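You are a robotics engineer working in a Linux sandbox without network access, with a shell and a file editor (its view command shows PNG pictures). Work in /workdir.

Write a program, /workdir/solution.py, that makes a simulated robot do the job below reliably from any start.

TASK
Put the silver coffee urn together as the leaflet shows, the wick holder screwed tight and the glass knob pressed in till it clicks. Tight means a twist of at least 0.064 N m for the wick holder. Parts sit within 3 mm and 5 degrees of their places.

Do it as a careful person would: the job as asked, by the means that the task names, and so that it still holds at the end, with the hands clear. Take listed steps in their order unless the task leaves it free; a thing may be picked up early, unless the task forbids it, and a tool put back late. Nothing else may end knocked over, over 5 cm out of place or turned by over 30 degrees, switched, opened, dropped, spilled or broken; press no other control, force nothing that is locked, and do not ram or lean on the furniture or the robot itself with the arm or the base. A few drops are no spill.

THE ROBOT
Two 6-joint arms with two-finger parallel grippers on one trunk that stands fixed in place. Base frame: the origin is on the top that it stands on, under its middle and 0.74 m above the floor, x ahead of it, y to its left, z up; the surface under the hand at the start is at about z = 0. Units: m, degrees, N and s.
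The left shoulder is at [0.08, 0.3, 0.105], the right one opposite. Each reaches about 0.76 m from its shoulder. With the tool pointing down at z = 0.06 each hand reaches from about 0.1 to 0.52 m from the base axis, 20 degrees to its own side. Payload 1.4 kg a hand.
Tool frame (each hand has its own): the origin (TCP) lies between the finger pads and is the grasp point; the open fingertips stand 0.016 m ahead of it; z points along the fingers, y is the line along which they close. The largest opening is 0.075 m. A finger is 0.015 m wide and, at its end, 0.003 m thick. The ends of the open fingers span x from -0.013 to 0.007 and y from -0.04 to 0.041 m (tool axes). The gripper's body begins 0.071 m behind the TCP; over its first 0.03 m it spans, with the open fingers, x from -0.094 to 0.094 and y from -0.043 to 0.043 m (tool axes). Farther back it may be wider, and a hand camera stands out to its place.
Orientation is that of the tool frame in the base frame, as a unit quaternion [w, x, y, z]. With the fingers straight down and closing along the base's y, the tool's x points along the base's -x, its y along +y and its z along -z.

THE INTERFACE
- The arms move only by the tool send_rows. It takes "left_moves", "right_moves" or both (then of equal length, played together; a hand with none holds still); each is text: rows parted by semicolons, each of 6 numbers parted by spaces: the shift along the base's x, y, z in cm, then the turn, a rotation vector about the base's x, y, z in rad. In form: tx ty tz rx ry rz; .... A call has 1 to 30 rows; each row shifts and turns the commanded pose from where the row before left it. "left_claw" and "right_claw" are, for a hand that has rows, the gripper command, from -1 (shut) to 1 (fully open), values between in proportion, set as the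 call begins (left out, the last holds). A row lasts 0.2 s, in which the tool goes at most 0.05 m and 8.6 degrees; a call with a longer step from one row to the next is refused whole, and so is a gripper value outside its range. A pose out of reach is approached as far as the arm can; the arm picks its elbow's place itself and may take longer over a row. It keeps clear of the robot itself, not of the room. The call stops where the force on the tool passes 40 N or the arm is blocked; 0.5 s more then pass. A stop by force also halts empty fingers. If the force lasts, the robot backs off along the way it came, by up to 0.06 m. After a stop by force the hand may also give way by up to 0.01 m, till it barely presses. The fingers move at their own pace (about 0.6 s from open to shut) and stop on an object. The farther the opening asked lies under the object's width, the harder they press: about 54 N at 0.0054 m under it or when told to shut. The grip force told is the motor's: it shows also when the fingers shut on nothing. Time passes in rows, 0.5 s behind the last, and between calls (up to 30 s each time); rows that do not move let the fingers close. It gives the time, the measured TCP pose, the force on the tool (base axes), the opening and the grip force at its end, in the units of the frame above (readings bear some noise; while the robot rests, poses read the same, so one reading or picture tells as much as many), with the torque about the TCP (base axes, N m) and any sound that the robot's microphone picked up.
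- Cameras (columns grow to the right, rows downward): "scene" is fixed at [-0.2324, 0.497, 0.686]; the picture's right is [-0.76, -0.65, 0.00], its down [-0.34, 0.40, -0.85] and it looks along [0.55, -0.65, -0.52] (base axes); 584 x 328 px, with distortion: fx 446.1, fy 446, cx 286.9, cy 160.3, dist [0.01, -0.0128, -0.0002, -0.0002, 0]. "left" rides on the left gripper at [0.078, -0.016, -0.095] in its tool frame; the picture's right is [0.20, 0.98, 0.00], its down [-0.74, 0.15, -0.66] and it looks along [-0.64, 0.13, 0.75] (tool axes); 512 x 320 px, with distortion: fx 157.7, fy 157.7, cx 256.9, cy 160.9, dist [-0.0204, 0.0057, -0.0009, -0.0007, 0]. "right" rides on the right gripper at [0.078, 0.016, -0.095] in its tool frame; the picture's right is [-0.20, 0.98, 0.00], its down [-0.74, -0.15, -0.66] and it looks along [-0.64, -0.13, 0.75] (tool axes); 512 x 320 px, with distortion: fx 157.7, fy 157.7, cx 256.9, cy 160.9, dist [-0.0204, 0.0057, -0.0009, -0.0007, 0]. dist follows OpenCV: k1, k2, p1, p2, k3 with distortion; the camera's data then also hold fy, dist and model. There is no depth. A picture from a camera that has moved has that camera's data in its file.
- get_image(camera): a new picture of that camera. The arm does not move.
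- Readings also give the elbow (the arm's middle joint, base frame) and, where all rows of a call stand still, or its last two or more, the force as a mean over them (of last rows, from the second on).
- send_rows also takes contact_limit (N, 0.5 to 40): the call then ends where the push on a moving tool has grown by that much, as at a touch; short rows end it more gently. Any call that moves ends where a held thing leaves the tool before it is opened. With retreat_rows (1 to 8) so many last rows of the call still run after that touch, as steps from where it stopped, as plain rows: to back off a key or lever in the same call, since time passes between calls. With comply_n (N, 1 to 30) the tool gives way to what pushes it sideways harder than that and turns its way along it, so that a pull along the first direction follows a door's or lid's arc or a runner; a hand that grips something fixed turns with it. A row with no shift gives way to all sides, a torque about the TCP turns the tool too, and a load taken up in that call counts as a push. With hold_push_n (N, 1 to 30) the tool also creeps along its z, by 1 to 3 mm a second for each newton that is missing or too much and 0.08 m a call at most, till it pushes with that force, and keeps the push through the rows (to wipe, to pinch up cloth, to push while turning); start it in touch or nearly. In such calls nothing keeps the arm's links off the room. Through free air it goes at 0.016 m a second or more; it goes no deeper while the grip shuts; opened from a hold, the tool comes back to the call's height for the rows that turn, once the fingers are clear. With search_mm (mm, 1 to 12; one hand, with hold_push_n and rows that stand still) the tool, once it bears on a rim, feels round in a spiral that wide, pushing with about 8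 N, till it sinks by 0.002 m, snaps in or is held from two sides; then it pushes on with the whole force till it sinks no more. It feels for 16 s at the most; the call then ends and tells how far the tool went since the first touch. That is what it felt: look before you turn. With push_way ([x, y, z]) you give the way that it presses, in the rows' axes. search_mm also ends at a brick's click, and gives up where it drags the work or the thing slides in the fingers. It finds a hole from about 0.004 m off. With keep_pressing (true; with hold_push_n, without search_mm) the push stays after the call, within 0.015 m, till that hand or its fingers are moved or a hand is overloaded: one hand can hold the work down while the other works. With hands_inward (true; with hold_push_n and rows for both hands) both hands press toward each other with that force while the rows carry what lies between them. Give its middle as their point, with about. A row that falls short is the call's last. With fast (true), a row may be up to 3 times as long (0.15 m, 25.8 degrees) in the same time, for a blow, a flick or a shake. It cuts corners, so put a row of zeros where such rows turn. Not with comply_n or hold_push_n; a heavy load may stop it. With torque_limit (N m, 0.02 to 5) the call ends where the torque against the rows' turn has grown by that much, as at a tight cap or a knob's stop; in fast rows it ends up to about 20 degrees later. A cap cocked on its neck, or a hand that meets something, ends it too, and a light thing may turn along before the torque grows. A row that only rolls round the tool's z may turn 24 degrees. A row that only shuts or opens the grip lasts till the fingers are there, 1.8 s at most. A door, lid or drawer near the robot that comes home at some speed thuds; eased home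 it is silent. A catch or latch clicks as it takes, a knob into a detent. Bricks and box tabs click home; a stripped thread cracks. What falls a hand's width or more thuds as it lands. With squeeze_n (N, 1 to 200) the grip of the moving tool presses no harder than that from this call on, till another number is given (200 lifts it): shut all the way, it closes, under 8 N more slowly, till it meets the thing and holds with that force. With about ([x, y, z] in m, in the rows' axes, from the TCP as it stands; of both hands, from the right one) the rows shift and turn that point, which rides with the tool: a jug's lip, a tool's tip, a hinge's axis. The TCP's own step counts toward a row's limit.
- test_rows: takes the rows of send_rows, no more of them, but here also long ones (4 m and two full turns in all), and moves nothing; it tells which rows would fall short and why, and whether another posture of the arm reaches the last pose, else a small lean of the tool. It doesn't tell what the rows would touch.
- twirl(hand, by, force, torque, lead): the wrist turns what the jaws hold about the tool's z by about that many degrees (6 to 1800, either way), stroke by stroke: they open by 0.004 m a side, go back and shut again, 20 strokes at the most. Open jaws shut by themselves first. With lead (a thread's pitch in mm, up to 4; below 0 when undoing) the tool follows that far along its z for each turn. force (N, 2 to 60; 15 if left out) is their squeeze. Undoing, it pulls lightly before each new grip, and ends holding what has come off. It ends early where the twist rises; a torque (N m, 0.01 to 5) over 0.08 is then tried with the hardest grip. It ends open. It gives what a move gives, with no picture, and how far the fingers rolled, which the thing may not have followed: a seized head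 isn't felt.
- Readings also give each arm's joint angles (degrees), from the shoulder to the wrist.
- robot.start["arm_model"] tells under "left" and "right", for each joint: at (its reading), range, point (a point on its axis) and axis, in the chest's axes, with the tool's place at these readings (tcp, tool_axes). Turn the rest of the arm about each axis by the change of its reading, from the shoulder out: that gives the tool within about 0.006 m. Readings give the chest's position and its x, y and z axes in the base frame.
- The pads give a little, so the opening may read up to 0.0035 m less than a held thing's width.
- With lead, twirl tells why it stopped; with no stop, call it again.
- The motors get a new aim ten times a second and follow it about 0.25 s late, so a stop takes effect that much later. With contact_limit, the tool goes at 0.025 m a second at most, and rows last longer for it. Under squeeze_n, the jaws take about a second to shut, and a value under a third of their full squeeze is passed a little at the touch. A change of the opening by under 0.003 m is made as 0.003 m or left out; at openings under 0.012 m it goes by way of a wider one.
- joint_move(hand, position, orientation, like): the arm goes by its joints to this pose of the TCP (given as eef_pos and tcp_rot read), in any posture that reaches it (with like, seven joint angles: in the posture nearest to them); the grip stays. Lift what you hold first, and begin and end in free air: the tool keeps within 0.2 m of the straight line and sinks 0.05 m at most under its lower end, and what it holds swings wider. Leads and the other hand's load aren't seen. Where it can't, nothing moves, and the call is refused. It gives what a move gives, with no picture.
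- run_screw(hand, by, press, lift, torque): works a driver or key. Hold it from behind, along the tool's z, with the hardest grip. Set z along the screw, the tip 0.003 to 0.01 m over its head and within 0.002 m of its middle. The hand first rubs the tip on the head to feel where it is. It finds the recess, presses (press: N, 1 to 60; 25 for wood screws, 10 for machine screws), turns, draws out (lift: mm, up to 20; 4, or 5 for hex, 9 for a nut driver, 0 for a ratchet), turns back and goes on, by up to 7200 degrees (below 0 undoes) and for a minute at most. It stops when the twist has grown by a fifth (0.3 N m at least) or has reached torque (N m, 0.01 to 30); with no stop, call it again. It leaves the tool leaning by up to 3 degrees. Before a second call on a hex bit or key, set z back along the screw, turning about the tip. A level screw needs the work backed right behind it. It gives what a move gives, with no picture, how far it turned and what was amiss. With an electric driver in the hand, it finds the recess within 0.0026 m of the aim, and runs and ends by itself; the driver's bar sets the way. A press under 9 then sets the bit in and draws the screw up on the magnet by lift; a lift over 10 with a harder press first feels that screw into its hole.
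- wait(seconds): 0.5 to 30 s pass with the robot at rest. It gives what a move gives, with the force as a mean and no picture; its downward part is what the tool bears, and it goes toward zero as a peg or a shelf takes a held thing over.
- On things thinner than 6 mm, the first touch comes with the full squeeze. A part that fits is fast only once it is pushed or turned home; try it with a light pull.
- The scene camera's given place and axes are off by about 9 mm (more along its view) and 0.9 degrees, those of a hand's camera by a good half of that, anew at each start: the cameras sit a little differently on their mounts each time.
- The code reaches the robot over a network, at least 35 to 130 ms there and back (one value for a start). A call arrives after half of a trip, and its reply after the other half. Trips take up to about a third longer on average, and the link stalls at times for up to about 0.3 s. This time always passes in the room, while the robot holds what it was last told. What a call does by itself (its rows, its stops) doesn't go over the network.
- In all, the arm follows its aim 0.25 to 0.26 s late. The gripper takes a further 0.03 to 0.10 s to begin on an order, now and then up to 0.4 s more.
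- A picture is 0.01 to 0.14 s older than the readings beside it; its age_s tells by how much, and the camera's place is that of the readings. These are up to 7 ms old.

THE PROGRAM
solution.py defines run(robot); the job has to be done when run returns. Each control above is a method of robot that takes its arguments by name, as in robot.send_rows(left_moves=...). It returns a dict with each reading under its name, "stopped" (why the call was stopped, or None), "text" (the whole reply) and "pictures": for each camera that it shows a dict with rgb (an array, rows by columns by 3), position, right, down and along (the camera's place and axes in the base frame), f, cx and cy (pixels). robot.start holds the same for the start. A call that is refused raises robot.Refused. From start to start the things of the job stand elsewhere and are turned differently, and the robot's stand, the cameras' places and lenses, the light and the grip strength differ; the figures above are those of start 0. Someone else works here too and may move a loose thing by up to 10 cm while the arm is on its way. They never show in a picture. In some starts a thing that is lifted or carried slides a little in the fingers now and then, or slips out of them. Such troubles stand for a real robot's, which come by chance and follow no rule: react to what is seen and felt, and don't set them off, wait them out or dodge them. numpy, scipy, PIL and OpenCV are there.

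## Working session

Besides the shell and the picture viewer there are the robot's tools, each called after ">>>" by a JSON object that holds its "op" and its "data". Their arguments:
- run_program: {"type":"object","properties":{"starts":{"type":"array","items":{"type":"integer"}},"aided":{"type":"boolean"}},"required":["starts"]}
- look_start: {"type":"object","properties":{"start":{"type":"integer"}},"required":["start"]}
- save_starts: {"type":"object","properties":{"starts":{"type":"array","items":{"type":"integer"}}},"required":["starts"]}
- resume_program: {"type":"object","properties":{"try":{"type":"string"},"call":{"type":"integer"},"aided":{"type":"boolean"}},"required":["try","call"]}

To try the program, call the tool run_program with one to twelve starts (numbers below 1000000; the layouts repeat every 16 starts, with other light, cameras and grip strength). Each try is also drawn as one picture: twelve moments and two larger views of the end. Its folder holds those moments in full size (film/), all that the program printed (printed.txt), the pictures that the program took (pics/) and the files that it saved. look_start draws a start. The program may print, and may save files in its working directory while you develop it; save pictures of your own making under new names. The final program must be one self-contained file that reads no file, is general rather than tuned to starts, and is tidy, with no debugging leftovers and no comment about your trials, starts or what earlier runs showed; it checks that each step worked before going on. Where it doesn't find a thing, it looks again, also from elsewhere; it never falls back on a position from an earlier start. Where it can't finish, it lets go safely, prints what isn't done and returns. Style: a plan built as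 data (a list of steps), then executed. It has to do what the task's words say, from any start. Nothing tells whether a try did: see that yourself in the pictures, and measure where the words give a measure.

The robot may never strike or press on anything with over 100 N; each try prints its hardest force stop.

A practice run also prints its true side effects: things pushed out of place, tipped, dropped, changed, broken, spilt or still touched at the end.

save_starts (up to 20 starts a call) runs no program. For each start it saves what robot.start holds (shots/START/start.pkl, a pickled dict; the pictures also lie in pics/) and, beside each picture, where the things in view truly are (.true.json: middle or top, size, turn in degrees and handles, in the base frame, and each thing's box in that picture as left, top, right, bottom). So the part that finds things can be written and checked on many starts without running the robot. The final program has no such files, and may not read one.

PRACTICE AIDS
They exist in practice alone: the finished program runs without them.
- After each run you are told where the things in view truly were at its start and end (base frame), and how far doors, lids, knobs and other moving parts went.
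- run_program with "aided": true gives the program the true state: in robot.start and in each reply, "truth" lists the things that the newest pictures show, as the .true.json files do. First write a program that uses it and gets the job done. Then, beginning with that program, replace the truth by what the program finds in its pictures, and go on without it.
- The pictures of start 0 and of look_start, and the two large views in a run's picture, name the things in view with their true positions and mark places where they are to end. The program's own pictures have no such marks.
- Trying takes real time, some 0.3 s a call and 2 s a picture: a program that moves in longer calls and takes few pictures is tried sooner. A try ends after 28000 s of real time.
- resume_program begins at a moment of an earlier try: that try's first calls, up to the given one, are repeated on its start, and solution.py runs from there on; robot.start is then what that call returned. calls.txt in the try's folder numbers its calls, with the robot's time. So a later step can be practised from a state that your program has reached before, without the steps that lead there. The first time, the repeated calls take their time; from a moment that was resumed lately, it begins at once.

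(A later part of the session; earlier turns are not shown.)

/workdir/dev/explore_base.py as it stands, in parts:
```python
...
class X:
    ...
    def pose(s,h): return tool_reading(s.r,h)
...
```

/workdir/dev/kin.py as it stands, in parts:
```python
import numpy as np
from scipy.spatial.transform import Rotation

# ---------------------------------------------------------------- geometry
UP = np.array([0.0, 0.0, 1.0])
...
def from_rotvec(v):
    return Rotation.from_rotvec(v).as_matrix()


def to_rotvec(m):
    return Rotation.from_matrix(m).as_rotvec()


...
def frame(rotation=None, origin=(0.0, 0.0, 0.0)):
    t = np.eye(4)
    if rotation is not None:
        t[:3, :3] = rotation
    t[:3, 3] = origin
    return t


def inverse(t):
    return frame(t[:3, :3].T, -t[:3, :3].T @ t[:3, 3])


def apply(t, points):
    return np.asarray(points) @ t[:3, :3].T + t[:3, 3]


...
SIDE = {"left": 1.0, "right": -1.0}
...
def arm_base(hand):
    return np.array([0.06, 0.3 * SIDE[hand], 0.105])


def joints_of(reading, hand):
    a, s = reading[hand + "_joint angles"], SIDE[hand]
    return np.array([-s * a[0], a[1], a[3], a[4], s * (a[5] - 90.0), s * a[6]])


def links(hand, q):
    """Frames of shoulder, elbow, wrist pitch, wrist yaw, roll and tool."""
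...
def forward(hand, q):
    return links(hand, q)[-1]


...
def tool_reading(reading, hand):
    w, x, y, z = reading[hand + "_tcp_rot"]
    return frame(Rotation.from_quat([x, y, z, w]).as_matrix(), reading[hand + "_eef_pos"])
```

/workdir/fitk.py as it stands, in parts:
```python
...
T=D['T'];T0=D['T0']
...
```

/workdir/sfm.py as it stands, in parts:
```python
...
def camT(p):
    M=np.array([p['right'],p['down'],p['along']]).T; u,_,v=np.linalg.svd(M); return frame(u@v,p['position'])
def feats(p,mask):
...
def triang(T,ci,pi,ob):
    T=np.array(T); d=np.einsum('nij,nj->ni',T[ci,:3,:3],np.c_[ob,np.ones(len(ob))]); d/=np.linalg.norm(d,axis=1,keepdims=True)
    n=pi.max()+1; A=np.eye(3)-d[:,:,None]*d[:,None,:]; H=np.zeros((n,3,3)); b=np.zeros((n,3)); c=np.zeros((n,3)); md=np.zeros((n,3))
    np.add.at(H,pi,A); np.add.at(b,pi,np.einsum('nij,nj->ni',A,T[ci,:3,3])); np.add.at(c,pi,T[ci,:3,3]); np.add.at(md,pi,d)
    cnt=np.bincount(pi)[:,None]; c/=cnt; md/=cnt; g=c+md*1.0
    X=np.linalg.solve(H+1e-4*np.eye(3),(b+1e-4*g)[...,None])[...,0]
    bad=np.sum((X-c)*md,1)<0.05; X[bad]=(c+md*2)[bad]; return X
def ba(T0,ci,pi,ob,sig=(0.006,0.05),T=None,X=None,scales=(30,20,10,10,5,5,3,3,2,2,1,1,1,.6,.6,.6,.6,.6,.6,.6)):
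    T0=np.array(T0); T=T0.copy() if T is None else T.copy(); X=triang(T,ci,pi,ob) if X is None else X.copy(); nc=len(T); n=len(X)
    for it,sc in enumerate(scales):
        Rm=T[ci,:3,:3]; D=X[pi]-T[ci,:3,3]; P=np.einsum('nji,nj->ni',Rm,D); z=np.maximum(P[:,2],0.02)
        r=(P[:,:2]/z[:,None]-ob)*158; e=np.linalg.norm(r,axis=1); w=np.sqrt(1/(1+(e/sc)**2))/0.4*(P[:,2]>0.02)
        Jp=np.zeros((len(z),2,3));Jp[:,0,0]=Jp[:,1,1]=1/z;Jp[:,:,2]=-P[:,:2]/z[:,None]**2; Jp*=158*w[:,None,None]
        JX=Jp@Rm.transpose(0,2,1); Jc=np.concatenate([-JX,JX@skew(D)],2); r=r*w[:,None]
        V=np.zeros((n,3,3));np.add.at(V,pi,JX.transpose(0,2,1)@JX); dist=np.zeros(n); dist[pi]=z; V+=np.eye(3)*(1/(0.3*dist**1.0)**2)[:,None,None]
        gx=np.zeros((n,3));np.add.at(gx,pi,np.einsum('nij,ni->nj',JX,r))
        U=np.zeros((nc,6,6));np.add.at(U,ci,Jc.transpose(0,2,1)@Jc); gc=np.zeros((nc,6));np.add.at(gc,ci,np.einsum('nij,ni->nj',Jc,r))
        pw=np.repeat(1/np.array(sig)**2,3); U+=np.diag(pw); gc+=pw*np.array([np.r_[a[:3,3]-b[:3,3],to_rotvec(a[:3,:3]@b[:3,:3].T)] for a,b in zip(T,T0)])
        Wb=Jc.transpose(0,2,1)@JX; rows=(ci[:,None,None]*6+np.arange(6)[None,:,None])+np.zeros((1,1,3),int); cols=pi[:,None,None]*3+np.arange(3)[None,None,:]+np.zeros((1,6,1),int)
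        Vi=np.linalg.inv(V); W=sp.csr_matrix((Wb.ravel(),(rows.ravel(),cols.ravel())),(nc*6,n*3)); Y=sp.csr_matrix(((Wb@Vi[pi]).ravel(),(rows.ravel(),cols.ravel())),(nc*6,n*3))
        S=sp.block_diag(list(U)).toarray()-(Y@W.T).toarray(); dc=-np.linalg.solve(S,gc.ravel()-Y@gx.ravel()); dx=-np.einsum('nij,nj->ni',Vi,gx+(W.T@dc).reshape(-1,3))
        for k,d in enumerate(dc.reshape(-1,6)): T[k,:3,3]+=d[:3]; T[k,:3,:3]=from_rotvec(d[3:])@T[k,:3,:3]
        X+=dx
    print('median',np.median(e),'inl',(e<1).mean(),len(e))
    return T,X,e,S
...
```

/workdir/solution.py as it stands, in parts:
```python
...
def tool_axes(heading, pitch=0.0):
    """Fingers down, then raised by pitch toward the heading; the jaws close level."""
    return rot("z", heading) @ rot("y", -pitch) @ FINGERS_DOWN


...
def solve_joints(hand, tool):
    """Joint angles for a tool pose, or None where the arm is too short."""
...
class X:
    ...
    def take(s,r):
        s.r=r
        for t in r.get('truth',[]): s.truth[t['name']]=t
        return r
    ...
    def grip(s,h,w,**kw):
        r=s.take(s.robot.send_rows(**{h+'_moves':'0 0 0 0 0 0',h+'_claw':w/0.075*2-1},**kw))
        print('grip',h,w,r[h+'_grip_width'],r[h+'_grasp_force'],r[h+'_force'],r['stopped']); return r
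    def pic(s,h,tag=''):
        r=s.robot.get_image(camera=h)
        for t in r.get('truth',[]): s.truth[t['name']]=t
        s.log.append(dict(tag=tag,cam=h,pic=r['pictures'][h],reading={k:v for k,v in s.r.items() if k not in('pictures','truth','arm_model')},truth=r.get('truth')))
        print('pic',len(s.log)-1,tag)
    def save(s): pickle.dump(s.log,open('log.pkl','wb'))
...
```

```bash
cd /workdir
cat > t2.py <<'E'
from sfm import *
L=pickle.load(open('runs/003_start3/log.pkl','rb'))
for h in SIDE:
    l=[a for a in L if a['cam']==h]
    Q=np.array([joints_of(a['reading'],h) for a in l]); F=[forward(h,q) for q in Q]; R=[tool_reading(a['reading'],h) for a in l]; C=[camT(a['pic']) for a in l]
    def sd(A,B):
        D=[inverse(a)@b for a,b in zip(A,B)]; M=Rotation.from_matrix([d[:3,:3] for d in D]).mean().as_matrix()
        return (np.std([d[:3,3] for d in D],0)*1000).round(3),np.degrees(np.std([to_rotvec(M.T@d[:3,:3]) for d in D],0)).round(3), np.mean([d[:3,3] for d in D],0)
    print('joints-tcp',sd(F,R));print('joints-cam',sd(F,C));print('tcp-cam',sd(R,C))
    print([ (a['pic']['age_s']) for a in l[:8]], l[0]['pic']['f'], l[0]['pic']['dist'])
for s in range(0,16,3):
    d=pickle.load(open(f'shots/{s}/start.pkl','rb'))
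    for h in SIDE:
        p=d['pictures'][h]; M=inverse(tool_reading(d,h))@camT(p); print(s,h,p['f'],p['fy'],p['cx'],p['cy'],p['dist'],M[:3,3],M[:3,2],M[:3,0])
E
python3 t2.py
```

```text
joints-tcp (array([0.261, 0.194, 0.169]), array([0.04 , 0.062, 0.057]), array([-0., -0., -0.]))
joints-cam (array([0.355, 0.25 , 0.218]), array([0.058, 0.044, 0.043]), array([ 0.078 , -0.0165, -0.095 ]))
tcp-cam (array([0.294, 0.248, 0.26 ]), array([0.065, 0.05 , 0.035]), array([ 0.078 , -0.0165, -0.095 ]))
[0.031, 0.041, 0.037, 0.037, 0.043, 0.04, 0.026, 0.026] 157.7 [-0.0204  0.0057 -0.0009 -0.0007  0.    ]
joints-tcp (array([0.303, 0.232, 0.188]), array([0.05 , 0.082, 0.067]), array([ 0.0001,  0.0001, -0.    ]))
joints-cam (array([0.337, 0.327, 0.318]), array([0.077, 0.083, 0.056]), array([ 0.0777,  0.0167, -0.0953]))
tcp-cam (array([0.331, 0.313, 0.252]), array([0.084, 0.08 , 0.07 ]), array([ 0.0776,  0.0166, -0.0953]))
[0.032, 0.042, 0.031, 0.028, 0.038, 0.047, 0.023, 0.043] 157.7 [-0.0204  0.0057 -0.0009 -0.0007  0.    ]
0 left 157.7 157.7 256.9 160.9 [-0.0204  0.0057 -0.0009 -0.0007  0.    ] [ 0.0776 -0.0166 -0.095 ] [-0.6424  0.1327  0.7548] [ 0.2012  0.9796 -0.001 ]
0 right 157.7 157.7 256.9 160.9 [-0.0204  0.0057 -0.0009 -0.0007  0.    ] [ 0.0782  0.0162 -0.0953] [-0.6412 -0.1342  0.7556] [-0.204   0.979   0.0008]
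3 left 157.7 157.7 256.9 160.9 [-0.0204  0.0057 -0.0009 -0.0007  0.    ] [ 0.0781 -0.0163 -0.0951] [-0.6436  0.133   0.7537] [ 0.2018  0.9794 -0.0006]
3 right 157.7 157.7 256.9 160.9 [-0.0204  0.0057 -0.0009 -0.0007  0.    ] [ 0.078   0.0166 -0.0958] [-0.6432 -0.1322  0.7542] [-0.2025  0.9793 -0.0011]
6 left 157.7 157.7 256.9 160.9 [-0.0204  0.0057 -0.0009 -0.0007  0.    ] [ 0.0775 -0.0155 -0.0949] [-0.6423  0.1325  0.7549] [ 0.2011  0.9796 -0.0009]
6 right 157.7 157.7 256.9 160.9 [-0.0204  0.0057 -0.0009 -0.0007  0.    ] [ 0.0776  0.0159 -0.0952] [-0.6429 -0.1343  0.7541] [-0.2034  0.9791  0.001 ]
9 left 157.7 157.7 256.9 160.9 [-0.0204  0.0057 -0.0009 -0.0007  0.    ] [ 0.0787 -0.0162 -0.0944] [-0.6417  0.1335  0.7552] [ 0.2019  0.9794 -0.0015]
9 right 157.7 157.7 256.9 160.9 [-0.0204  0.0057 -0.0009 -0.0007  0.    ] [ 0.0774  0.0164 -0.0954] [-0.6419 -0.1339  0.755 ] [-0.2039  0.979   0.0003]
12 left 157.7 157.7 256.9 160.9 [-0.0204  0.0057 -0.0009 -0.0007  0.    ] [ 0.0774 -0.0163 -0.0951] [-0.6422  0.1348  0.7545] [ 0.205   0.9788 -0.0004]
12 right 157.7 157.7 256.9 160.9 [-0.0204  0.0057 -0.0009 -0.0007  0.    ] [ 0.0779  0.016  -0.0953] [-0.6437 -0.1346  0.7533] [-0.202   0.9794  0.0024]
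15 left 157.7 157.7 256.9 160.9 [-0.0204  0.0057 -0.0009 -0.0007  0.    ] [ 0.0782 -0.0166 -0.095 ] [-0.6439  0.1328  0.7535] [0.203  0.9792 0.0008]
15 right 157.7 157.7 256.9 160.9 [-0.0204  0.0057 -0.0009 -0.0007  0.    ] [ 0.0782  0.0166 -0.0955] [-0.6435 -0.1336  0.7537] [-0.2027  0.9792  0.0005]
```

```bash
cd /workdir; cat > dev/head.py <<'E'
import cv2
import numpy as np
from scipy import ndimage, sparse
from scipy.spatial.transform import Rotation
E
python3 - <<'E'
s=open('/workdir/dev/kin.py').read()
s=s.replace("import numpy as np\nfrom scipy.spatial.transform import Rotation\n","from head import *  #DEV\n")
s+='''

def jacobian(hand, q, point):
    """Shift of a point on the hand (m) and turn of the hand (rad) for each degree of each joint."""
    shoulder, elbow, pitch, yaw, roll, _ = links(hand, q)
    origins = np.array([arm_base(hand)] + [f[:3, 3] for f in (shoulder, elbow, pitch, yaw, roll)])
    axes = np.array([UP, shoulder[:3, 1], elbow[:3, 1], pitch[:3, 1], yaw[:3, 0], roll[:3, 2]])
    return np.radians(np.vstack([np.cross(axes, point - origins).T, axes.T]))


def gravity_torques(hand, q, load):
    """Rough torque (N m) of the links' weight, and of a held load (kg, place in the tool frame), at each joint."""
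    shoulder, elbow, pitch, yaw, roll, tool = links(hand, q)
    masses = [(1.2, apply(shoulder, (0, 0, 0.132))), (1.0, apply(elbow, (0.12, 0, 0.05))),
              (0.4, apply(pitch, (0, 0, -0.05))), (0.35, apply(yaw, (0, 0, -0.02))),
              (0.6, apply(roll, (-0.02, 0, -0.08))), (load[0], apply(tool, load[1]))]
    torques = np.zeros(6)
    for i, (mass, place) in enumerate(masses):
        torques[:i + 2] += np.degrees(-9.81 * mass * jacobian(hand, q, place)[2, :i + 2])
    return torques


def pose_gap(a, b):
    """Shift and rotation vector, in base axes, that take pose b to pose a."""
    return np.r_[a[:3, 3] - b[:3, 3], to_rotvec(a[:3, :3] @ b[:3, :3].T)]


def motor_angles(reading, hand):
    """Joint angles, sharpened by the finer reading of the tool's pose."""
    q = joints_of(reading, hand)
    tool = forward(hand, q)
    weight = np.repeat([1 / 0.00012, 1 / 0.001], 3)
    j = jacobian(hand, q, tool[:3, 3]) * weight[:, None]
    gap = pose_gap(tool_reading(reading, hand), tool) * weight
    return q + np.linalg.solve(j.T @ j + np.eye(6) / 0.045**2, j.T @ gap)
'''
open('/workdir/dev/kin.py','w').write(s)
E
cat > dev/atlas.py <<'E'
from kin import *  #DEV

# ------------------------------------------------------- self-calibration
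NO_LOAD = (0.0, (0.0, 0.0, 0.0))
OFFSET, MOUNT, SAG, PLAY = slice(0, 6), slice(6, 12), slice(12, 18), slice(18, 24)
LENS = slice(24, 28)
ARM_PRIOR = np.r_[np.zeros(12), 0, 0.05, 0.08, 0.35, 0.5, 0.5, 0.14, 0.05, 0.02, 0.04, 0.03, 0.02, np.zeros(4)]
ARM_SPREAD = np.r_[[2.0] * 6, [0.004] * 3, [0.007] * 3, 1e-4, 0.04, 0.06, 0.2, 0.5, 0.5, [0.04] * 6, 0.01, 0.01, 0.01, 0.01]
JOINT_SLACK = np.array([0.06, 0.04, 0.04, 0.06, 0.06, 0.06])


def skew(v):
    m = np.zeros(v.shape[:-1] + (3, 3))
    m[..., 0, 1], m[..., 0, 2], m[..., 1, 2] = -v[..., 2], v[..., 1], -v[..., 0]
    return m - np.swapaxes(m, -1, -2)


def camera_pose(picture):
    u, _, vt = np.linalg.svd(np.array([picture["right"], picture["down"], picture["along"]]).T)
    return frame(u @ vt, picture["position"])


class View:
    """A picture with the pose of its camera."""

    def __init__(self, picture):
        self.rgb = np.ascontiguousarray(picture["rgb"])
        self.focal = np.array([picture["f"], picture.get("fy", picture["f"])], float)
        self.middle = np.array([picture["cx"], picture["cy"]], float)
        self.dist = np.array(picture.get("dist", np.zeros(5)), float)
        self.pose = camera_pose(picture)
        self.size = np.array(self.rgb.shape[1::-1])
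        self.hidden = np.zeros(self.rgb.shape[:2], bool)

    def pixels(self, points):
        """Pixels of points given in the camera's frame; far outside the picture if behind it."""
        depth = np.maximum(points[..., 2], 1e-3)
        x, y = np.clip(points[..., 0] / depth, -3, 3), np.clip(points[..., 1] / depth, -3, 3)
        k1, k2, p1, p2, k3 = self.dist
        r2 = np.minimum(x * x + y * y, (1.2 * self.size[0] / 2 / self.focal[0])**2 * 1.4)
        radial = 1 + r2 * (k1 + r2 * (k2 + r2 * k3))
        u = x * radial + 2 * p1 * x * y + p2 * (r2 + 2 * x * x)
        v = y * radial + p1 * (r2 + 2 * y * y) + 2 * p2 * x * y
        return np.stack([u, v], -1) * self.focal + self.middle

    def project(self, points):
        return self.pixels(apply(inverse(self.pose), points))

    def plane_points(self, pixels):
        matrix = np.array([[self.focal[0], 0, self.middle[0]], [0, self.focal[1], self.middle[1]], [0, 0, 1]])
        return cv2.undistortPoints(np.asarray(pixels, float).reshape(-1, 1, 2), matrix, self.dist)[:, 0]

    def sees(self, pixels, border=2):
        inside = np.all((pixels >= border) & (pixels <= self.size - 1 - border), axis=-1)
        column, row = np.moveaxis(np.clip(np.rint(pixels), 0, self.size - 1).astype(int), -1, 0)
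        return inside & ~self.hidden[row, column]


class ArmModel:
    """What lies between the motors' readings and the true hand: offsets, sag, play and the camera's mount."""

    def __init__(self, hand, start):
        self.hand = hand
        self.drawn_mount = inverse(tool_reading(start, hand)) @ camera_pose(start["pictures"][hand])
        self.params = ARM_PRIOR.copy()

    @property
    def mount(self):
        error = self.params[MOUNT]
        return self.drawn_mount @ frame(from_rotvec(error[3:]), error[:3])

    def bend(self, torques, flank):
        return self.params[OFFSET] + self.params[SAG] * torques - self.params[PLAY] * flank


class Atlas:
    """Bundle adjustment over all hand pictures, with the arms' errors as unknowns."""

    def __init__(self, start):
        self.arms = {hand: ArmModel(hand, start) for hand in SIDE}
        self.views = []
        self.sift = cv2.SIFT_create(900, contrastThreshold=0.012, enable_precise_upscale=True)
        self.points = np.zeros((0, 3))
        self.seen = np.zeros((0, 3), int)

    def place(self, view):
        arm = self.arms[view.hand]
        view.joints = view.motors + arm.bend(view.torques, view.flank) + view.slack
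        view.tool = forward(view.hand, view.joints)
        view.pose = view.tool @ arm.mount

    def add(self, view, hand, motors, flank, load, ignore):
        view.hand, view.motors, view.flank, view.slack = hand, motors, flank, np.zeros(6)
        view.torques = gravity_torques(hand, motors, load)
        view.looseness = 1.0 + 10.0 * load[0]
        self.place(view)
        grey = cv2.cvtColor(view.rgb, cv2.COLOR_RGB2GRAY)
        keys, codes = self.sift.detectAndCompute(grey, np.uint8(~ignore) * 255)
        view.spots = view.plane_points([k.pt for k in keys]) if keys else np.zeros((0, 2))
        view.codes = np.sqrt(codes / codes.sum(1, keepdims=True)) if keys else np.zeros((0, 128), np.float32)
        view.track = np.full(len(view.spots), -1)
        self.views.append(view)
        for other in self.neighbours(view):
            self.link(view, other)

    def neighbours(self, view, count=7):
        def unlike(other):
            gap = pose_gap(view.pose, other.pose)
            return np.linalg.norm(gap[:3]) / 0.15 + np.linalg.norm(gap[3:]) / 0.7
        ranked = sorted(self.views[:-1], key=unlike)
        return ranked[:count - 3] + ranked[count - 3:count + 8:4]

    def link(self, a, b):
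        if min(len(a.spots), len(b.spots)) < 20:
            return
        likeness = a.codes @ b.codes.T
        best = likeness.argmax(1)
        second, first = np.sqrt(np.maximum(2 - 2 * np.partition(likeness, -2, axis=1)[:, -2:], 0)).T
        i = np.flatnonzero((likeness.argmax(0)[best] == np.arange(len(best))) & (first < 0.75 * second))
        if len(i) < 14:
            return
        _, fits = cv2.findEssentialMat(a.spots[i], b.spots[best[i]], np.eye(3), cv2.USAC_MAGSAC, 0.999, 0.8 / a.focal[0])
        if fits is None or fits.sum() < 12:
            return
        i = i[fits[:, 0] > 0]
        j = best[i]
        ia, ib = self.views.index(a), self.views.index(b)
        fresh = (a.track[i] < 0) & (b.track[j] < 0)
        ids = len(self.points) + np.arange(fresh.sum())
        self.points = np.vstack([self.points, np.full((len(ids), 3), np.nan)])
        self.note(ib, j[fresh], ids)
        for view, index, own, other in ((a, ia, i, b.track[j]), (b, ib, j, a.track[i])):
            free = (view.track[own] < 0) & (other >= 0) & ~np.isin(other, view.track)
            self.note(index, own[free], other[free])

    def note(self, index, features, ids):
        self.views[index].track[features] = ids
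        self.seen = np.vstack([self.seen, np.column_stack([np.full(len(ids), index), features, ids])])

    def triangulate(self, poses, cams, ids, spots):
        rays = np.einsum("nij,nj->ni", poses[cams, :3, :3], np.column_stack([spots, np.ones(len(spots))]))
        rays /= np.linalg.norm(rays, axis=1, keepdims=True)
        across = np.eye(3) - rays[:, :, None] * rays[:, None, :]
        total = sparse.csr_matrix((np.ones(len(ids)), (ids, np.arange(len(ids)))))
        count = np.asarray(total.sum(1))
        eye, way = total @ poses[cams, :3, 3] / count, total @ rays / count
        lhs = (total @ across.reshape(-1, 9)).reshape(-1, 3, 3) + 1e-5 * np.eye(3)
        rhs = total @ np.einsum("nij,nj->ni", across, poses[cams, :3, 3]) + 1e-5 * (eye + way)
        points = np.linalg.solve(lhs, rhs[..., None])[..., 0]
        behind = np.sum((points - eye) * way, 1) < 0.05
        points[behind] = (eye + 3 * way)[behind]
        return points

    def adjust(self, scales=(2.0, 0.8, 0.5), window=45, afresh=False):
        """Gauss-Newton steps, each with its own outlier scale (px); the older views keep their slack."""
        starts = np.cumsum([0] + [len(v.spots) for v in self.views])
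        seen = self.seen[np.bincount(self.seen[:, 2], minlength=1)[self.seen[:, 2]] >= 3]
        if len(seen) < 60:
            return
        used, ids = np.unique(seen[:, 2], return_inverse=True)
        cams, spots = seen[:, 0], np.vstack([v.spots for v in self.views])[starts[seen[:, 0]] + seen[:, 1]]
        points = self.points[used]
        unknown = np.isnan(points[:, 0]) | afresh
        points[unknown] = self.triangulate(np.array([v.pose for v in self.views]), cams, ids, spots)[unknown]
        for scale in scales:
            points = self.step(points, cams, ids, spots, scale)
        self.points[used] = points

    def step(self, points, cams, ids, spots, scale):
        count, width = len(self.views), len(ARM_PRIOR)
        poses = np.array([v.pose for v in self.views])
        side = np.array([list(SIDE).index(v.hand) for v in self.views])
        focal = self.views[0].focal[0]
        offset = points[ids] - poses[cams, :3, 3]
        local = np.einsum("nji,nj->ni", poses[cams, :3, :3], offset)
        depth = np.maximum(local[:, 2], 0.02)
        lens = np.array([a.params[LENS] for a in self.arms.values()])[side[cams]]
        r2 = (spots**2).sum(1, keepdims=True)
        miss = (local[:, :2] / depth[:, None] - spots * (1 + lens[:, :1] + lens[:, 3:] * r2) - lens[:, 1:3]) * focal
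        self.miss = np.linalg.norm(miss, axis=1)
        weight = (local[:, 2] > 0.02) / np.sqrt(1 + (self.miss / scale)**2) / (0.5 * max(scale, 1.0))
        weight *= self.miss < 6 * scale
        by_local = np.zeros((len(depth), 2, 3))
        by_local[:, 0, 0] = by_local[:, 1, 1] = 1 / depth
        by_local[:, :, 2] = -local[:, :2] / depth[:, None]**2
        by_point = (by_local * (focal * weight)[:, None, None]) @ poses[cams, :3, :3].transpose(0, 2, 1)
        by_lens = -np.stack([spots, np.tile([1.0, 0], (len(r2), 1)), np.tile([0, 1.0], (len(r2), 1)), spots * r2], 2) * (focal * weight)[:, None, None]
        by_pose = np.concatenate([-by_point, by_point @ skew(offset), by_lens], 2)
        miss = miss * weight[:, None]
        n = by_pose.shape[2]

        per_point = sparse.csr_matrix((np.ones(len(ids)), (ids, np.arange(len(ids)))))
        per_view = sparse.csr_matrix((np.ones(len(ids)), (cams, np.arange(len(ids)))), (count, len(ids)))
        reach = np.zeros(len(points))
        reach[ids] = depth
        point_info = (per_point @ (by_point.transpose(0, 2, 1) @ by_point).reshape(-1, 9)).reshape(-1, 3, 3)
        point_cover = np.linalg.inv(point_info + np.eye(3) / (0.3 * reach[:, None, None])**2)
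        point_pull = per_point @ np.einsum("nij,ni->nj", by_point, miss)
        pose_info = (per_view @ (by_pose.transpose(0, 2, 1) @ by_pose).reshape(-1, n * n)).reshape(-1, n, n)
        pose_pull = (per_view @ np.einsum("nij,ni->nj", by_pose, miss)).ravel()
        order = np.argsort(cams, kind="stable")
        layout = ids[order], np.r_[0, np.cumsum(np.bincount(cams, minlength=count))]
        blocks = (by_pose.transpose(0, 2, 1) @ by_point)[order]
        shape = (n * count, 3 * len(points))
        cross = sparse.bsr_matrix((blocks, *layout), shape)
        scaled = sparse.bsr_matrix((blocks @ point_cover[ids[order]], *layout), shape)
        info = sparse.block_diag(list(pose_info)).toarray() - (scaled @ cross.T).toarray()
        pull = pose_pull - scaled @ point_pull.ravel()

        chain = np.zeros((n * count, 2 * width + 6 * count))
        for k, view in enumerate(self.views):
            j = jacobian(view.hand, view.joints, view.pose[:3, 3])
            own = chain[n * k:n * k + 6, side[k] * width:(side[k] + 1) * width]
            own[:, OFFSET], own[:, SAG], own[:, PLAY] = j, j * view.torques, -j * view.flank
            own[:, MOUNT] = np.kron(np.eye(2), view.pose[:3, :3])
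            chain[n * k + 6:n * k + n, side[k] * width:(side[k] + 1) * width][:, LENS] = np.eye(4)
            chain[n * k:n * k + 6, 2 * width + 6 * k:2 * width + 6 * k + 6] = j
        drift = np.concatenate([a.params - ARM_PRIOR for a in self.arms.values()] + [v.slack for v in self.views])
        firmness = np.concatenate([ARM_SPREAD, ARM_SPREAD] + [JOINT_SLACK * v.looseness for v in self.views])**-2.0
        self.info = chain.T @ info @ chain + np.diag(firmness)
        change = -np.linalg.solve(self.info, chain.T @ pull + firmness * drift)
        for k, arm in enumerate(self.arms.values()):
            arm.params += change[k * width:(k + 1) * width]
        for view, slack in zip(self.views, change[2 * width:].reshape(-1, 6)):
            view.slack += slack
            self.place(view)
        return points - np.einsum("nij,nj->ni", point_cover, point_pull + (cross.T @ (chain @ change)).reshape(-1, 3))
E
cat > t3.py <<'E'
import sys,time,pickle; sys.path.insert(0,'dev')
from atlas import *
np.set_printoptions(precision=3,suppress=True,linewidth=200)
def build(run,start,sel=None):
    L=pickle.load(open(run+'/log.pkl','rb')); L=[l for l in L if l['cam']!='scene']
    if sel is not None: L=[L[i] for i in sel]
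    st=pickle.load(open(f'shots/{start}/start.pkl','rb'))
    A=Atlas(st); last={h:joints_of(st,h) for h in SIDE}; t=time.time()
    M={}
    for h in SIDE:
        S=np.array([cv2.cvtColor(l['pic']['rgb'],cv2.COLOR_RGB2GRAY) for l in L if l['cam']==h])
        if len(S)==0: continue
        m=(np.percentile(S,90,axis=0)<90).astype(np.uint8); m[:120]=0; M[h]=cv2.dilate(m,np.ones((11,11),np.uint8))>0
    for l in L:
        h=l['cam']; q=motor_angles(l['reading'],h); v=View(l['pic']); v.tag=l['tag']; v.truth=l['truth']; v.hidden=M[h]; v.reading=l['reading']
        A.add(v,h,q,np.clip((q-last[h])/0.3,-1,1),NO_LOAD,M[h]); last[h]=q
    print('add',time.time()-t,len(A.seen)); t=time.time()
    A.adjust((20,10,10,5,5,3,2)); A.adjust((3,2,1,.7,.5,.5,.5),afresh=True)
    print('adjust',time.time()-t,np.median(A.miss),(A.miss<1).mean())
    sd=np.sqrt(np.diag(np.linalg.inv(A.info))); w=len(ARM_PRIOR)
    for k,(h,a) in enumerate(A.arms.items()):
        for p in (a.params,sd[k*w:(k+1)*w]): print(h,p[OFFSET],p[MOUNT][:3]*1000,np.degrees(p[MOUNT][3:]),p[SAG],p[PLAY],p[24:]*158)
    print('slack',np.std([v.slack for v in A.views],0))
    return A
if __name__=='__main__':
    A=build('runs/003_start3',3); A.sift=None; pickle.dump(A,open('runs/003_start3/atlas.pkl','wb'))
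E
python3 t3.py
```

```text
add 6.731857061386108 15803
adjust 0.5782649517059326 0.19517940061346684 0.9280362984066688
left [-0.654 -0.164 -0.138  2.044  2.548  1.451] [ 2.86   1.106 -4.768] [ 0.077  0.156 -0.018] [0.    0.081 0.089 0.367 0.732 0.493] [ 0.094  0.023 -0.013  0.053  0.023  0.017] [-0.604  0.642  0.52  -0.151]
left [0.057 0.101 0.254 0.16  0.211 0.386] [0.973 0.393 0.523] [0.145 0.296 0.316] [0.    0.008 0.044 0.067 0.422 0.5  ] [0.016 0.015 0.018 0.019 0.016 0.016] [0.141 0.132 0.149 0.048]
right [ 0.225  0.147 -0.338  1.729 -0.234  1.65 ] [ 5.32  -2.183 -5.049] [-0.017 -0.238 -0.457] [0.    0.049 0.102 0.387 0.856 0.501] [0.102 0.051 0.007 0.028 0.042 0.021] [-0.481  0.106  0.403 -0.143]
right [0.053 0.122 0.267 0.116 0.122 0.386] [0.963 0.406 0.463] [0.101 0.266 0.298] [0.    0.009 0.046 0.068 0.302 0.5  ] [0.016 0.017 0.021 0.022 0.016 0.016] [0.129 0.11  0.144 0.048]
slack [0.054 0.025 0.027 0.038 0.032 0.033]
```

```bash
cd /workdir; cat > mk.sh <<'E'
#!/bin/bash
# usage: mk.sh mod1 mod2 ... -> solution.py
cd /workdir/dev; for m in "$@"; do grep -v '#DEV$' $m.py; done > /workdir/solution.py
python3 -m py_compile /workdir/solution.py
E
chmod +x mk.sh; cat > dev/e2.py <<'E'
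def run(robot):
    x=X(robot); rec=[]
    h='right'
    cmd=x.pose(h)
    def go(qs,tag):
        nonlocal cmd
        rows=[]
        for q in qs:
            T=forward(h,q); g=pose_gap(T,cmd); cmd=T
            rows.append(' '.join('%.5f'%v for v in list(g[:3]*100)+list(g[3:])))
        r=x.take(robot.send_rows(right_moves=';'.join(rows)))
        rec.append((tag,qs[-1].copy(),{k:v for k,v in r.items() if k not in('pictures','truth')}))
    q=solve_joints(h,cmd)
    for name,T in (('a',frame(tool_axes(30,35),(0.33,-0.1,0.22))),('b',frame(tool_axes(0,0),(0.27,-0.33,0.1)))):
        q1=solve_joints(h,T)
        go([q+(q1-q)*k/14 for k in range(1,15)],'go'+name); q=q1
        go([q,q],'hold'+name)
        for s,n in ((1,10),(-1,16),(1,16)):
            for i in range(n):
                q=q+s*0.12; go([q],name)
        for s,n in ((-1,4),(1,4)):
            for i in range(n):
                q=q+s*0.8; go([q],name+'big')
        for s in (-1,1,-1,1):
            go([q+s*0.4*k for k in range(1,9)],name+'long'); q=q+s*3.2
            go([q,q,q],name+'rest')
        for w in (0.075,0.06,0.045,0.03,0.015,0.006,0.0):
            x.grip(h,w); x.pic(h,f'open {w}')
        x.grip(h,0.075)
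    pickle.dump(rec,open('rec.pkl','wb')); x.save()
E
./mk.sh head kin explore_base e2
```

```text
(no output)
```

>>> {"op": "run_program", "data": {"starts": [3,6]}}

```text
start 3: the program ran to its end; ended at 136 s after 150 calls; force stops 0; side effects: none; picture: runs/004_start3/film.png
truly, at the start (base frame, m): urn plinth middle [0.262, 0.094, 0.007], turned -22.0 degrees; spirit burner middle [0.229, 0.235, 0.023], turned -18.0 degrees; urn stand middle [0.208, 0.345, 0.039], turned 100.0 degrees; urn pot middle [0.36, 0.336, 0.052], turned -180.0 degrees; pump stem middle [0.37, -0.23, 0.053], turned -90.0 degrees; coffee basket middle [0.249, -0.1, 0.024], turned -81.0 degrees; spreader plate middle [0.253, -0.199, 0.015], turned 14.0 degrees; urn lid middle [0.355, -0.085, 0.025], turned -90.0 degrees; wick holder middle [0.321, 0.216, 0.019], turned -166.0 degrees; glass knob middle [0.328, -0.161, 0.022], turned 34.0 degrees; pot board middle [0.305, 0.315, 0.004], turned -90.0 degrees; folded t-shirt middle [0.565, -0.36, 0.031], turned 91.0 degrees; folded t-shirt middle [0.555, -0.364, 0.01], turned 89.0 degrees; basket board middle [0.305, -0.145, 0.004], turned -90.0 degrees; sailboat t-shirt middle [0.296, -0.497, 0.032], its own corners (two of the hem, then the upper outer ends) [[0.3, -0.576, 0.001], [0.292, -0.504, 0.001], [0.394, -0.448, 0.001], [0.219, -0.552, 0.001]], the middle of its top edge [0.318, -0.413, 0.005], 21% lying open; napkin holder middle [0.558, 0.47, 0.011], turned -90.0 degrees
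truly, at the end (base frame, m): urn plinth middle [0.262, 0.094, 0.007], turned -22.0 degrees; spirit burner middle [0.229, 0.235, 0.023], turned -18.0 degrees; urn stand middle [0.208, 0.345, 0.039], turned 100.0 degrees; urn pot middle [0.36, 0.336, 0.052], turned -180.0 degrees; coffee basket middle [0.249, -0.1, 0.024], turned -81.0 degrees; spreader plate middle [0.253, -0.199, 0.015], turned 14.0 degrees; urn lid middle [0.355, -0.085, 0.025], turned -90.0 degrees; wick holder middle [0.321, 0.216, 0.019], turned -166.0 degrees; glass knob middle [0.328, -0.161, 0.022], turned 34.0 degrees; pot board middle [0.305, 0.315, 0.004], turned -90.0 degrees; sailboat t-shirt middle [0.296, -0.497, 0.032], its own corners (two of the hem, then the upper outer ends) [[0.3, -0.576, 0.001], [0.292, -0.504, 0.001], [0.394, -0.448, 0.001], [0.219, -0.552, 0.001]], the middle of its top edge [0.318, -0.413, 0.005], 21% lying open; basket board middle [0.305, -0.145, 0.004], turned -90.0 degrees; napkin holder middle [0.558, 0.47, 0.011], turned -90.0 degrees; urn leaflet middle [0.561, 0.082, 0.133], turned -83.0 degrees; folded t-shirt middle [0.565, -0.36, 0.031], turned 91.0 degrees; folded t-shirt middle [0.555, -0.364, 0.01], turned 89.0 degrees
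grip right 0.075 0.075 0.0 [0.1, -0.7, 0.7] None
pic 0 open 0.075
grip right 0.06 0.06 0.1 [-1.1, 0.4, -0.2] None
pic 1 open 0.06
grip right 0.045 0.045 0.1 [0.2, 0.4, 1.5] None
pic 2 open 0.045
grip right 0.03 0.03 0.1 [0.6, 0.4, 0.0] None
pic 3 open 0.03
grip right 0.015 0.015 0.1 [0.1, 0.2, -0.6] None
pic 4 open 0.015
grip right 0.006 0.006 0.2 [0.3, 0.8, 2.0] None
pic 5 open 0.006
grip right 0.0 0.0 45.0 [0.5, -0.2, 0.9] None
pic 6 open 0.0
grip right 0.075 0.075 0.1 [1.4, 1.1, 1.4] None
grip right 0.075 0.075 0.0 [-0.2, -0.2, 0.8] None
pic 7 open 0.075
grip right 0.06 0.06 0.1 [0.0, 0.2, 0.9] None
pic 8 open 0.06
grip right 0.045 0.045 0.1 [1.6, -0.6, 1.1] None
pic 9 open 0.045
grip right 0.03 0.03 0.0 [0.2, -0.1, 0.6] None
pic 10 open 0.03
grip right 0.015 0.015 0.0 [0.4, -0.1, -0.1] None
pic 11 open 0.015
grip right 0.006 0.006 0.1 [0.6, 0.1, 1.3] None
pic 12 open 0.006
grip right 0.0 0.0 45.1 [0.9, 0.9, 0.4] None
pic 13 open 0.0
grip right 0.075 0.0746 0.1 [1.1, -1.0, 0.5] None

start 6: the program ran to its end; ended at 127 s after 150 calls; force stops 0; side effects: none; picture: runs/004_start6/film.png
truly, at the start (base frame, m): urn plinth middle [0.286, 0.085, 0.007], turned 18.0 degrees; spirit burner middle [0.224, 0.217, 0.023], turned -178.0 degrees; urn stand middle [0.252, 0.369, 0.039], turned -89.0 degrees; urn pot middle [0.358, 0.334, 0.052], turned -179.0 degrees; pump stem middle [0.329, -0.22, 0.053], turned 47.0 degrees; coffee basket middle [0.248, -0.042, 0.024], turned 97.0 degrees; spreader plate middle [0.228, -0.23, 0.015], turned -154.0 degrees; urn lid middle [0.355, -0.085, 0.025], turned -90.0 degrees; wick holder middle [0.309, 0.234, 0.019], turned -89.0 degrees; glass knob middle [0.43, -0.177, 0.014], turned -91.0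 degrees; pot board middle [0.303, 0.312, 0.004], turned -89.0 degrees; folded t-shirt middle [0.565, -0.36, 0.031], turned 91.0 degrees; folded t-shirt middle [0.555, -0.364, 0.01], turned 89.0 degrees; basket board middle [0.305, -0.145, 0.004], turned -90.0 degrees; sailboat t-shirt middle [0.296, -0.497, 0.032], its own corners (two of the hem, then the upper outer ends) [[0.3, -0.576, 0.001], [0.292, -0.504, 0.001], [0.394, -0.448, 0.001], [0.219, -0.552, 0.001]], the middle of its top edge [0.318, -0.413, 0.005], 21% lying open; napkin holder middle [0.558, 0.47, 0.011], turned -90.0 degrees
truly, at the end (base frame, m): urn plinth middle [0.286, 0.085, 0.007], turned 18.0 degrees; spirit burner middle [0.224, 0.217, 0.023], turned -178.0 degrees; urn stand middle [0.252, 0.369, 0.039], turned -89.0 degrees; urn pot middle [0.358, 0.334, 0.052], turned -179.0 degrees; pump stem middle [0.329, -0.22, 0.053], turned 47.0 degrees; coffee basket middle [0.248, -0.042, 0.024], turned 97.0 degrees; spreader plate middle [0.228, -0.23, 0.015], turned -154.0 degrees; urn lid middle [0.355, -0.085, 0.025], turned -90.0 degrees; wick holder middle [0.309, 0.234, 0.019], turned -89.0 degrees; glass knob middle [0.43, -0.177, 0.014], turned -91.0 degrees; pot board middle [0.303, 0.312, 0.004], turned -89.0 degrees; sailboat t-shirt middle [0.296, -0.497, 0.032], its own corners (two of the hem, then the upper outer ends) [[0.3, -0.576, 0.001], [0.292, -0.504, 0.001], [0.394, -0.448, 0.001], [0.219, -0.552, 0.001]], the middle of its top edge [0.318, -0.413, 0.005], 21% lying open; basket board middle [0.305, -0.145, 0.004], turned -90.0 degrees; napkin holder middle [0.558, 0.47, 0.011], turned -90.0 degrees; urn leaflet middle [0.565, 0.086, 0.133], turned -88.0 degrees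; folded t-shirt middle [0.565, -0.36, 0.031], turned 91.0 degrees
grip right 0.075 0.075 0.1 [0.4, -0.2, 1.0] None
pic 0 open 0.075
grip right 0.06 0.0601 0.1 [-1.1, 0.1, 0.8] None
pic 1 open 0.06
grip right 0.045 0.0449 0.1 [1.7, -0.1, 1.5] None
pic 2 open 0.045
grip right 0.03 0.03 0.0 [0.2, 0.5, 0.2] None
pic 3 open 0.03
grip right 0.015 0.0149 0.1 [0.4, 0.7, 0.8] None
pic 4 open 0.015
grip right 0.006 0.0061 0.1 [-0.3, -1.0, 0.6] None
pic 5 open 0.006
grip right 0.0 0.0 41.8 [-0.6, 0.1, 0.7] None
pic 6 open 0.0
grip right 0.075 0.075 0.0 [-0.4, -0.7, 0.0] None
grip right 0.075 0.075 0.0 [0.7, -0.9, 1.8] None
pic 7 open 0.075
grip right 0.06 0.0601 0.0 [0.5, -0.6, 1.2] None
pic 8 open 0.06
grip right 0.045 0.0449 0.2 [-0.1, -0.6, 0.8] None
pic 9 open 0.045
grip right 0.03 0.03 0.1 [-0.2, -0.8, 0.5] None
pic 10 open 0.03
grip right 0.015 0.0149 0.1 [0.3, -0.2, -0.1] None
pic 11 open 0.015
grip right 0.006 0.0061 0.0 [0.2, -0.6, 0.5] None
pic 12 open 0.006
grip right 0.0 0.0 41.6 [-0.3, 0.2, 0.8] None
pic 13 open 0.0
grip right 0.075 0.075 0.1 [-1.0, 0.6, 0.8] None
```

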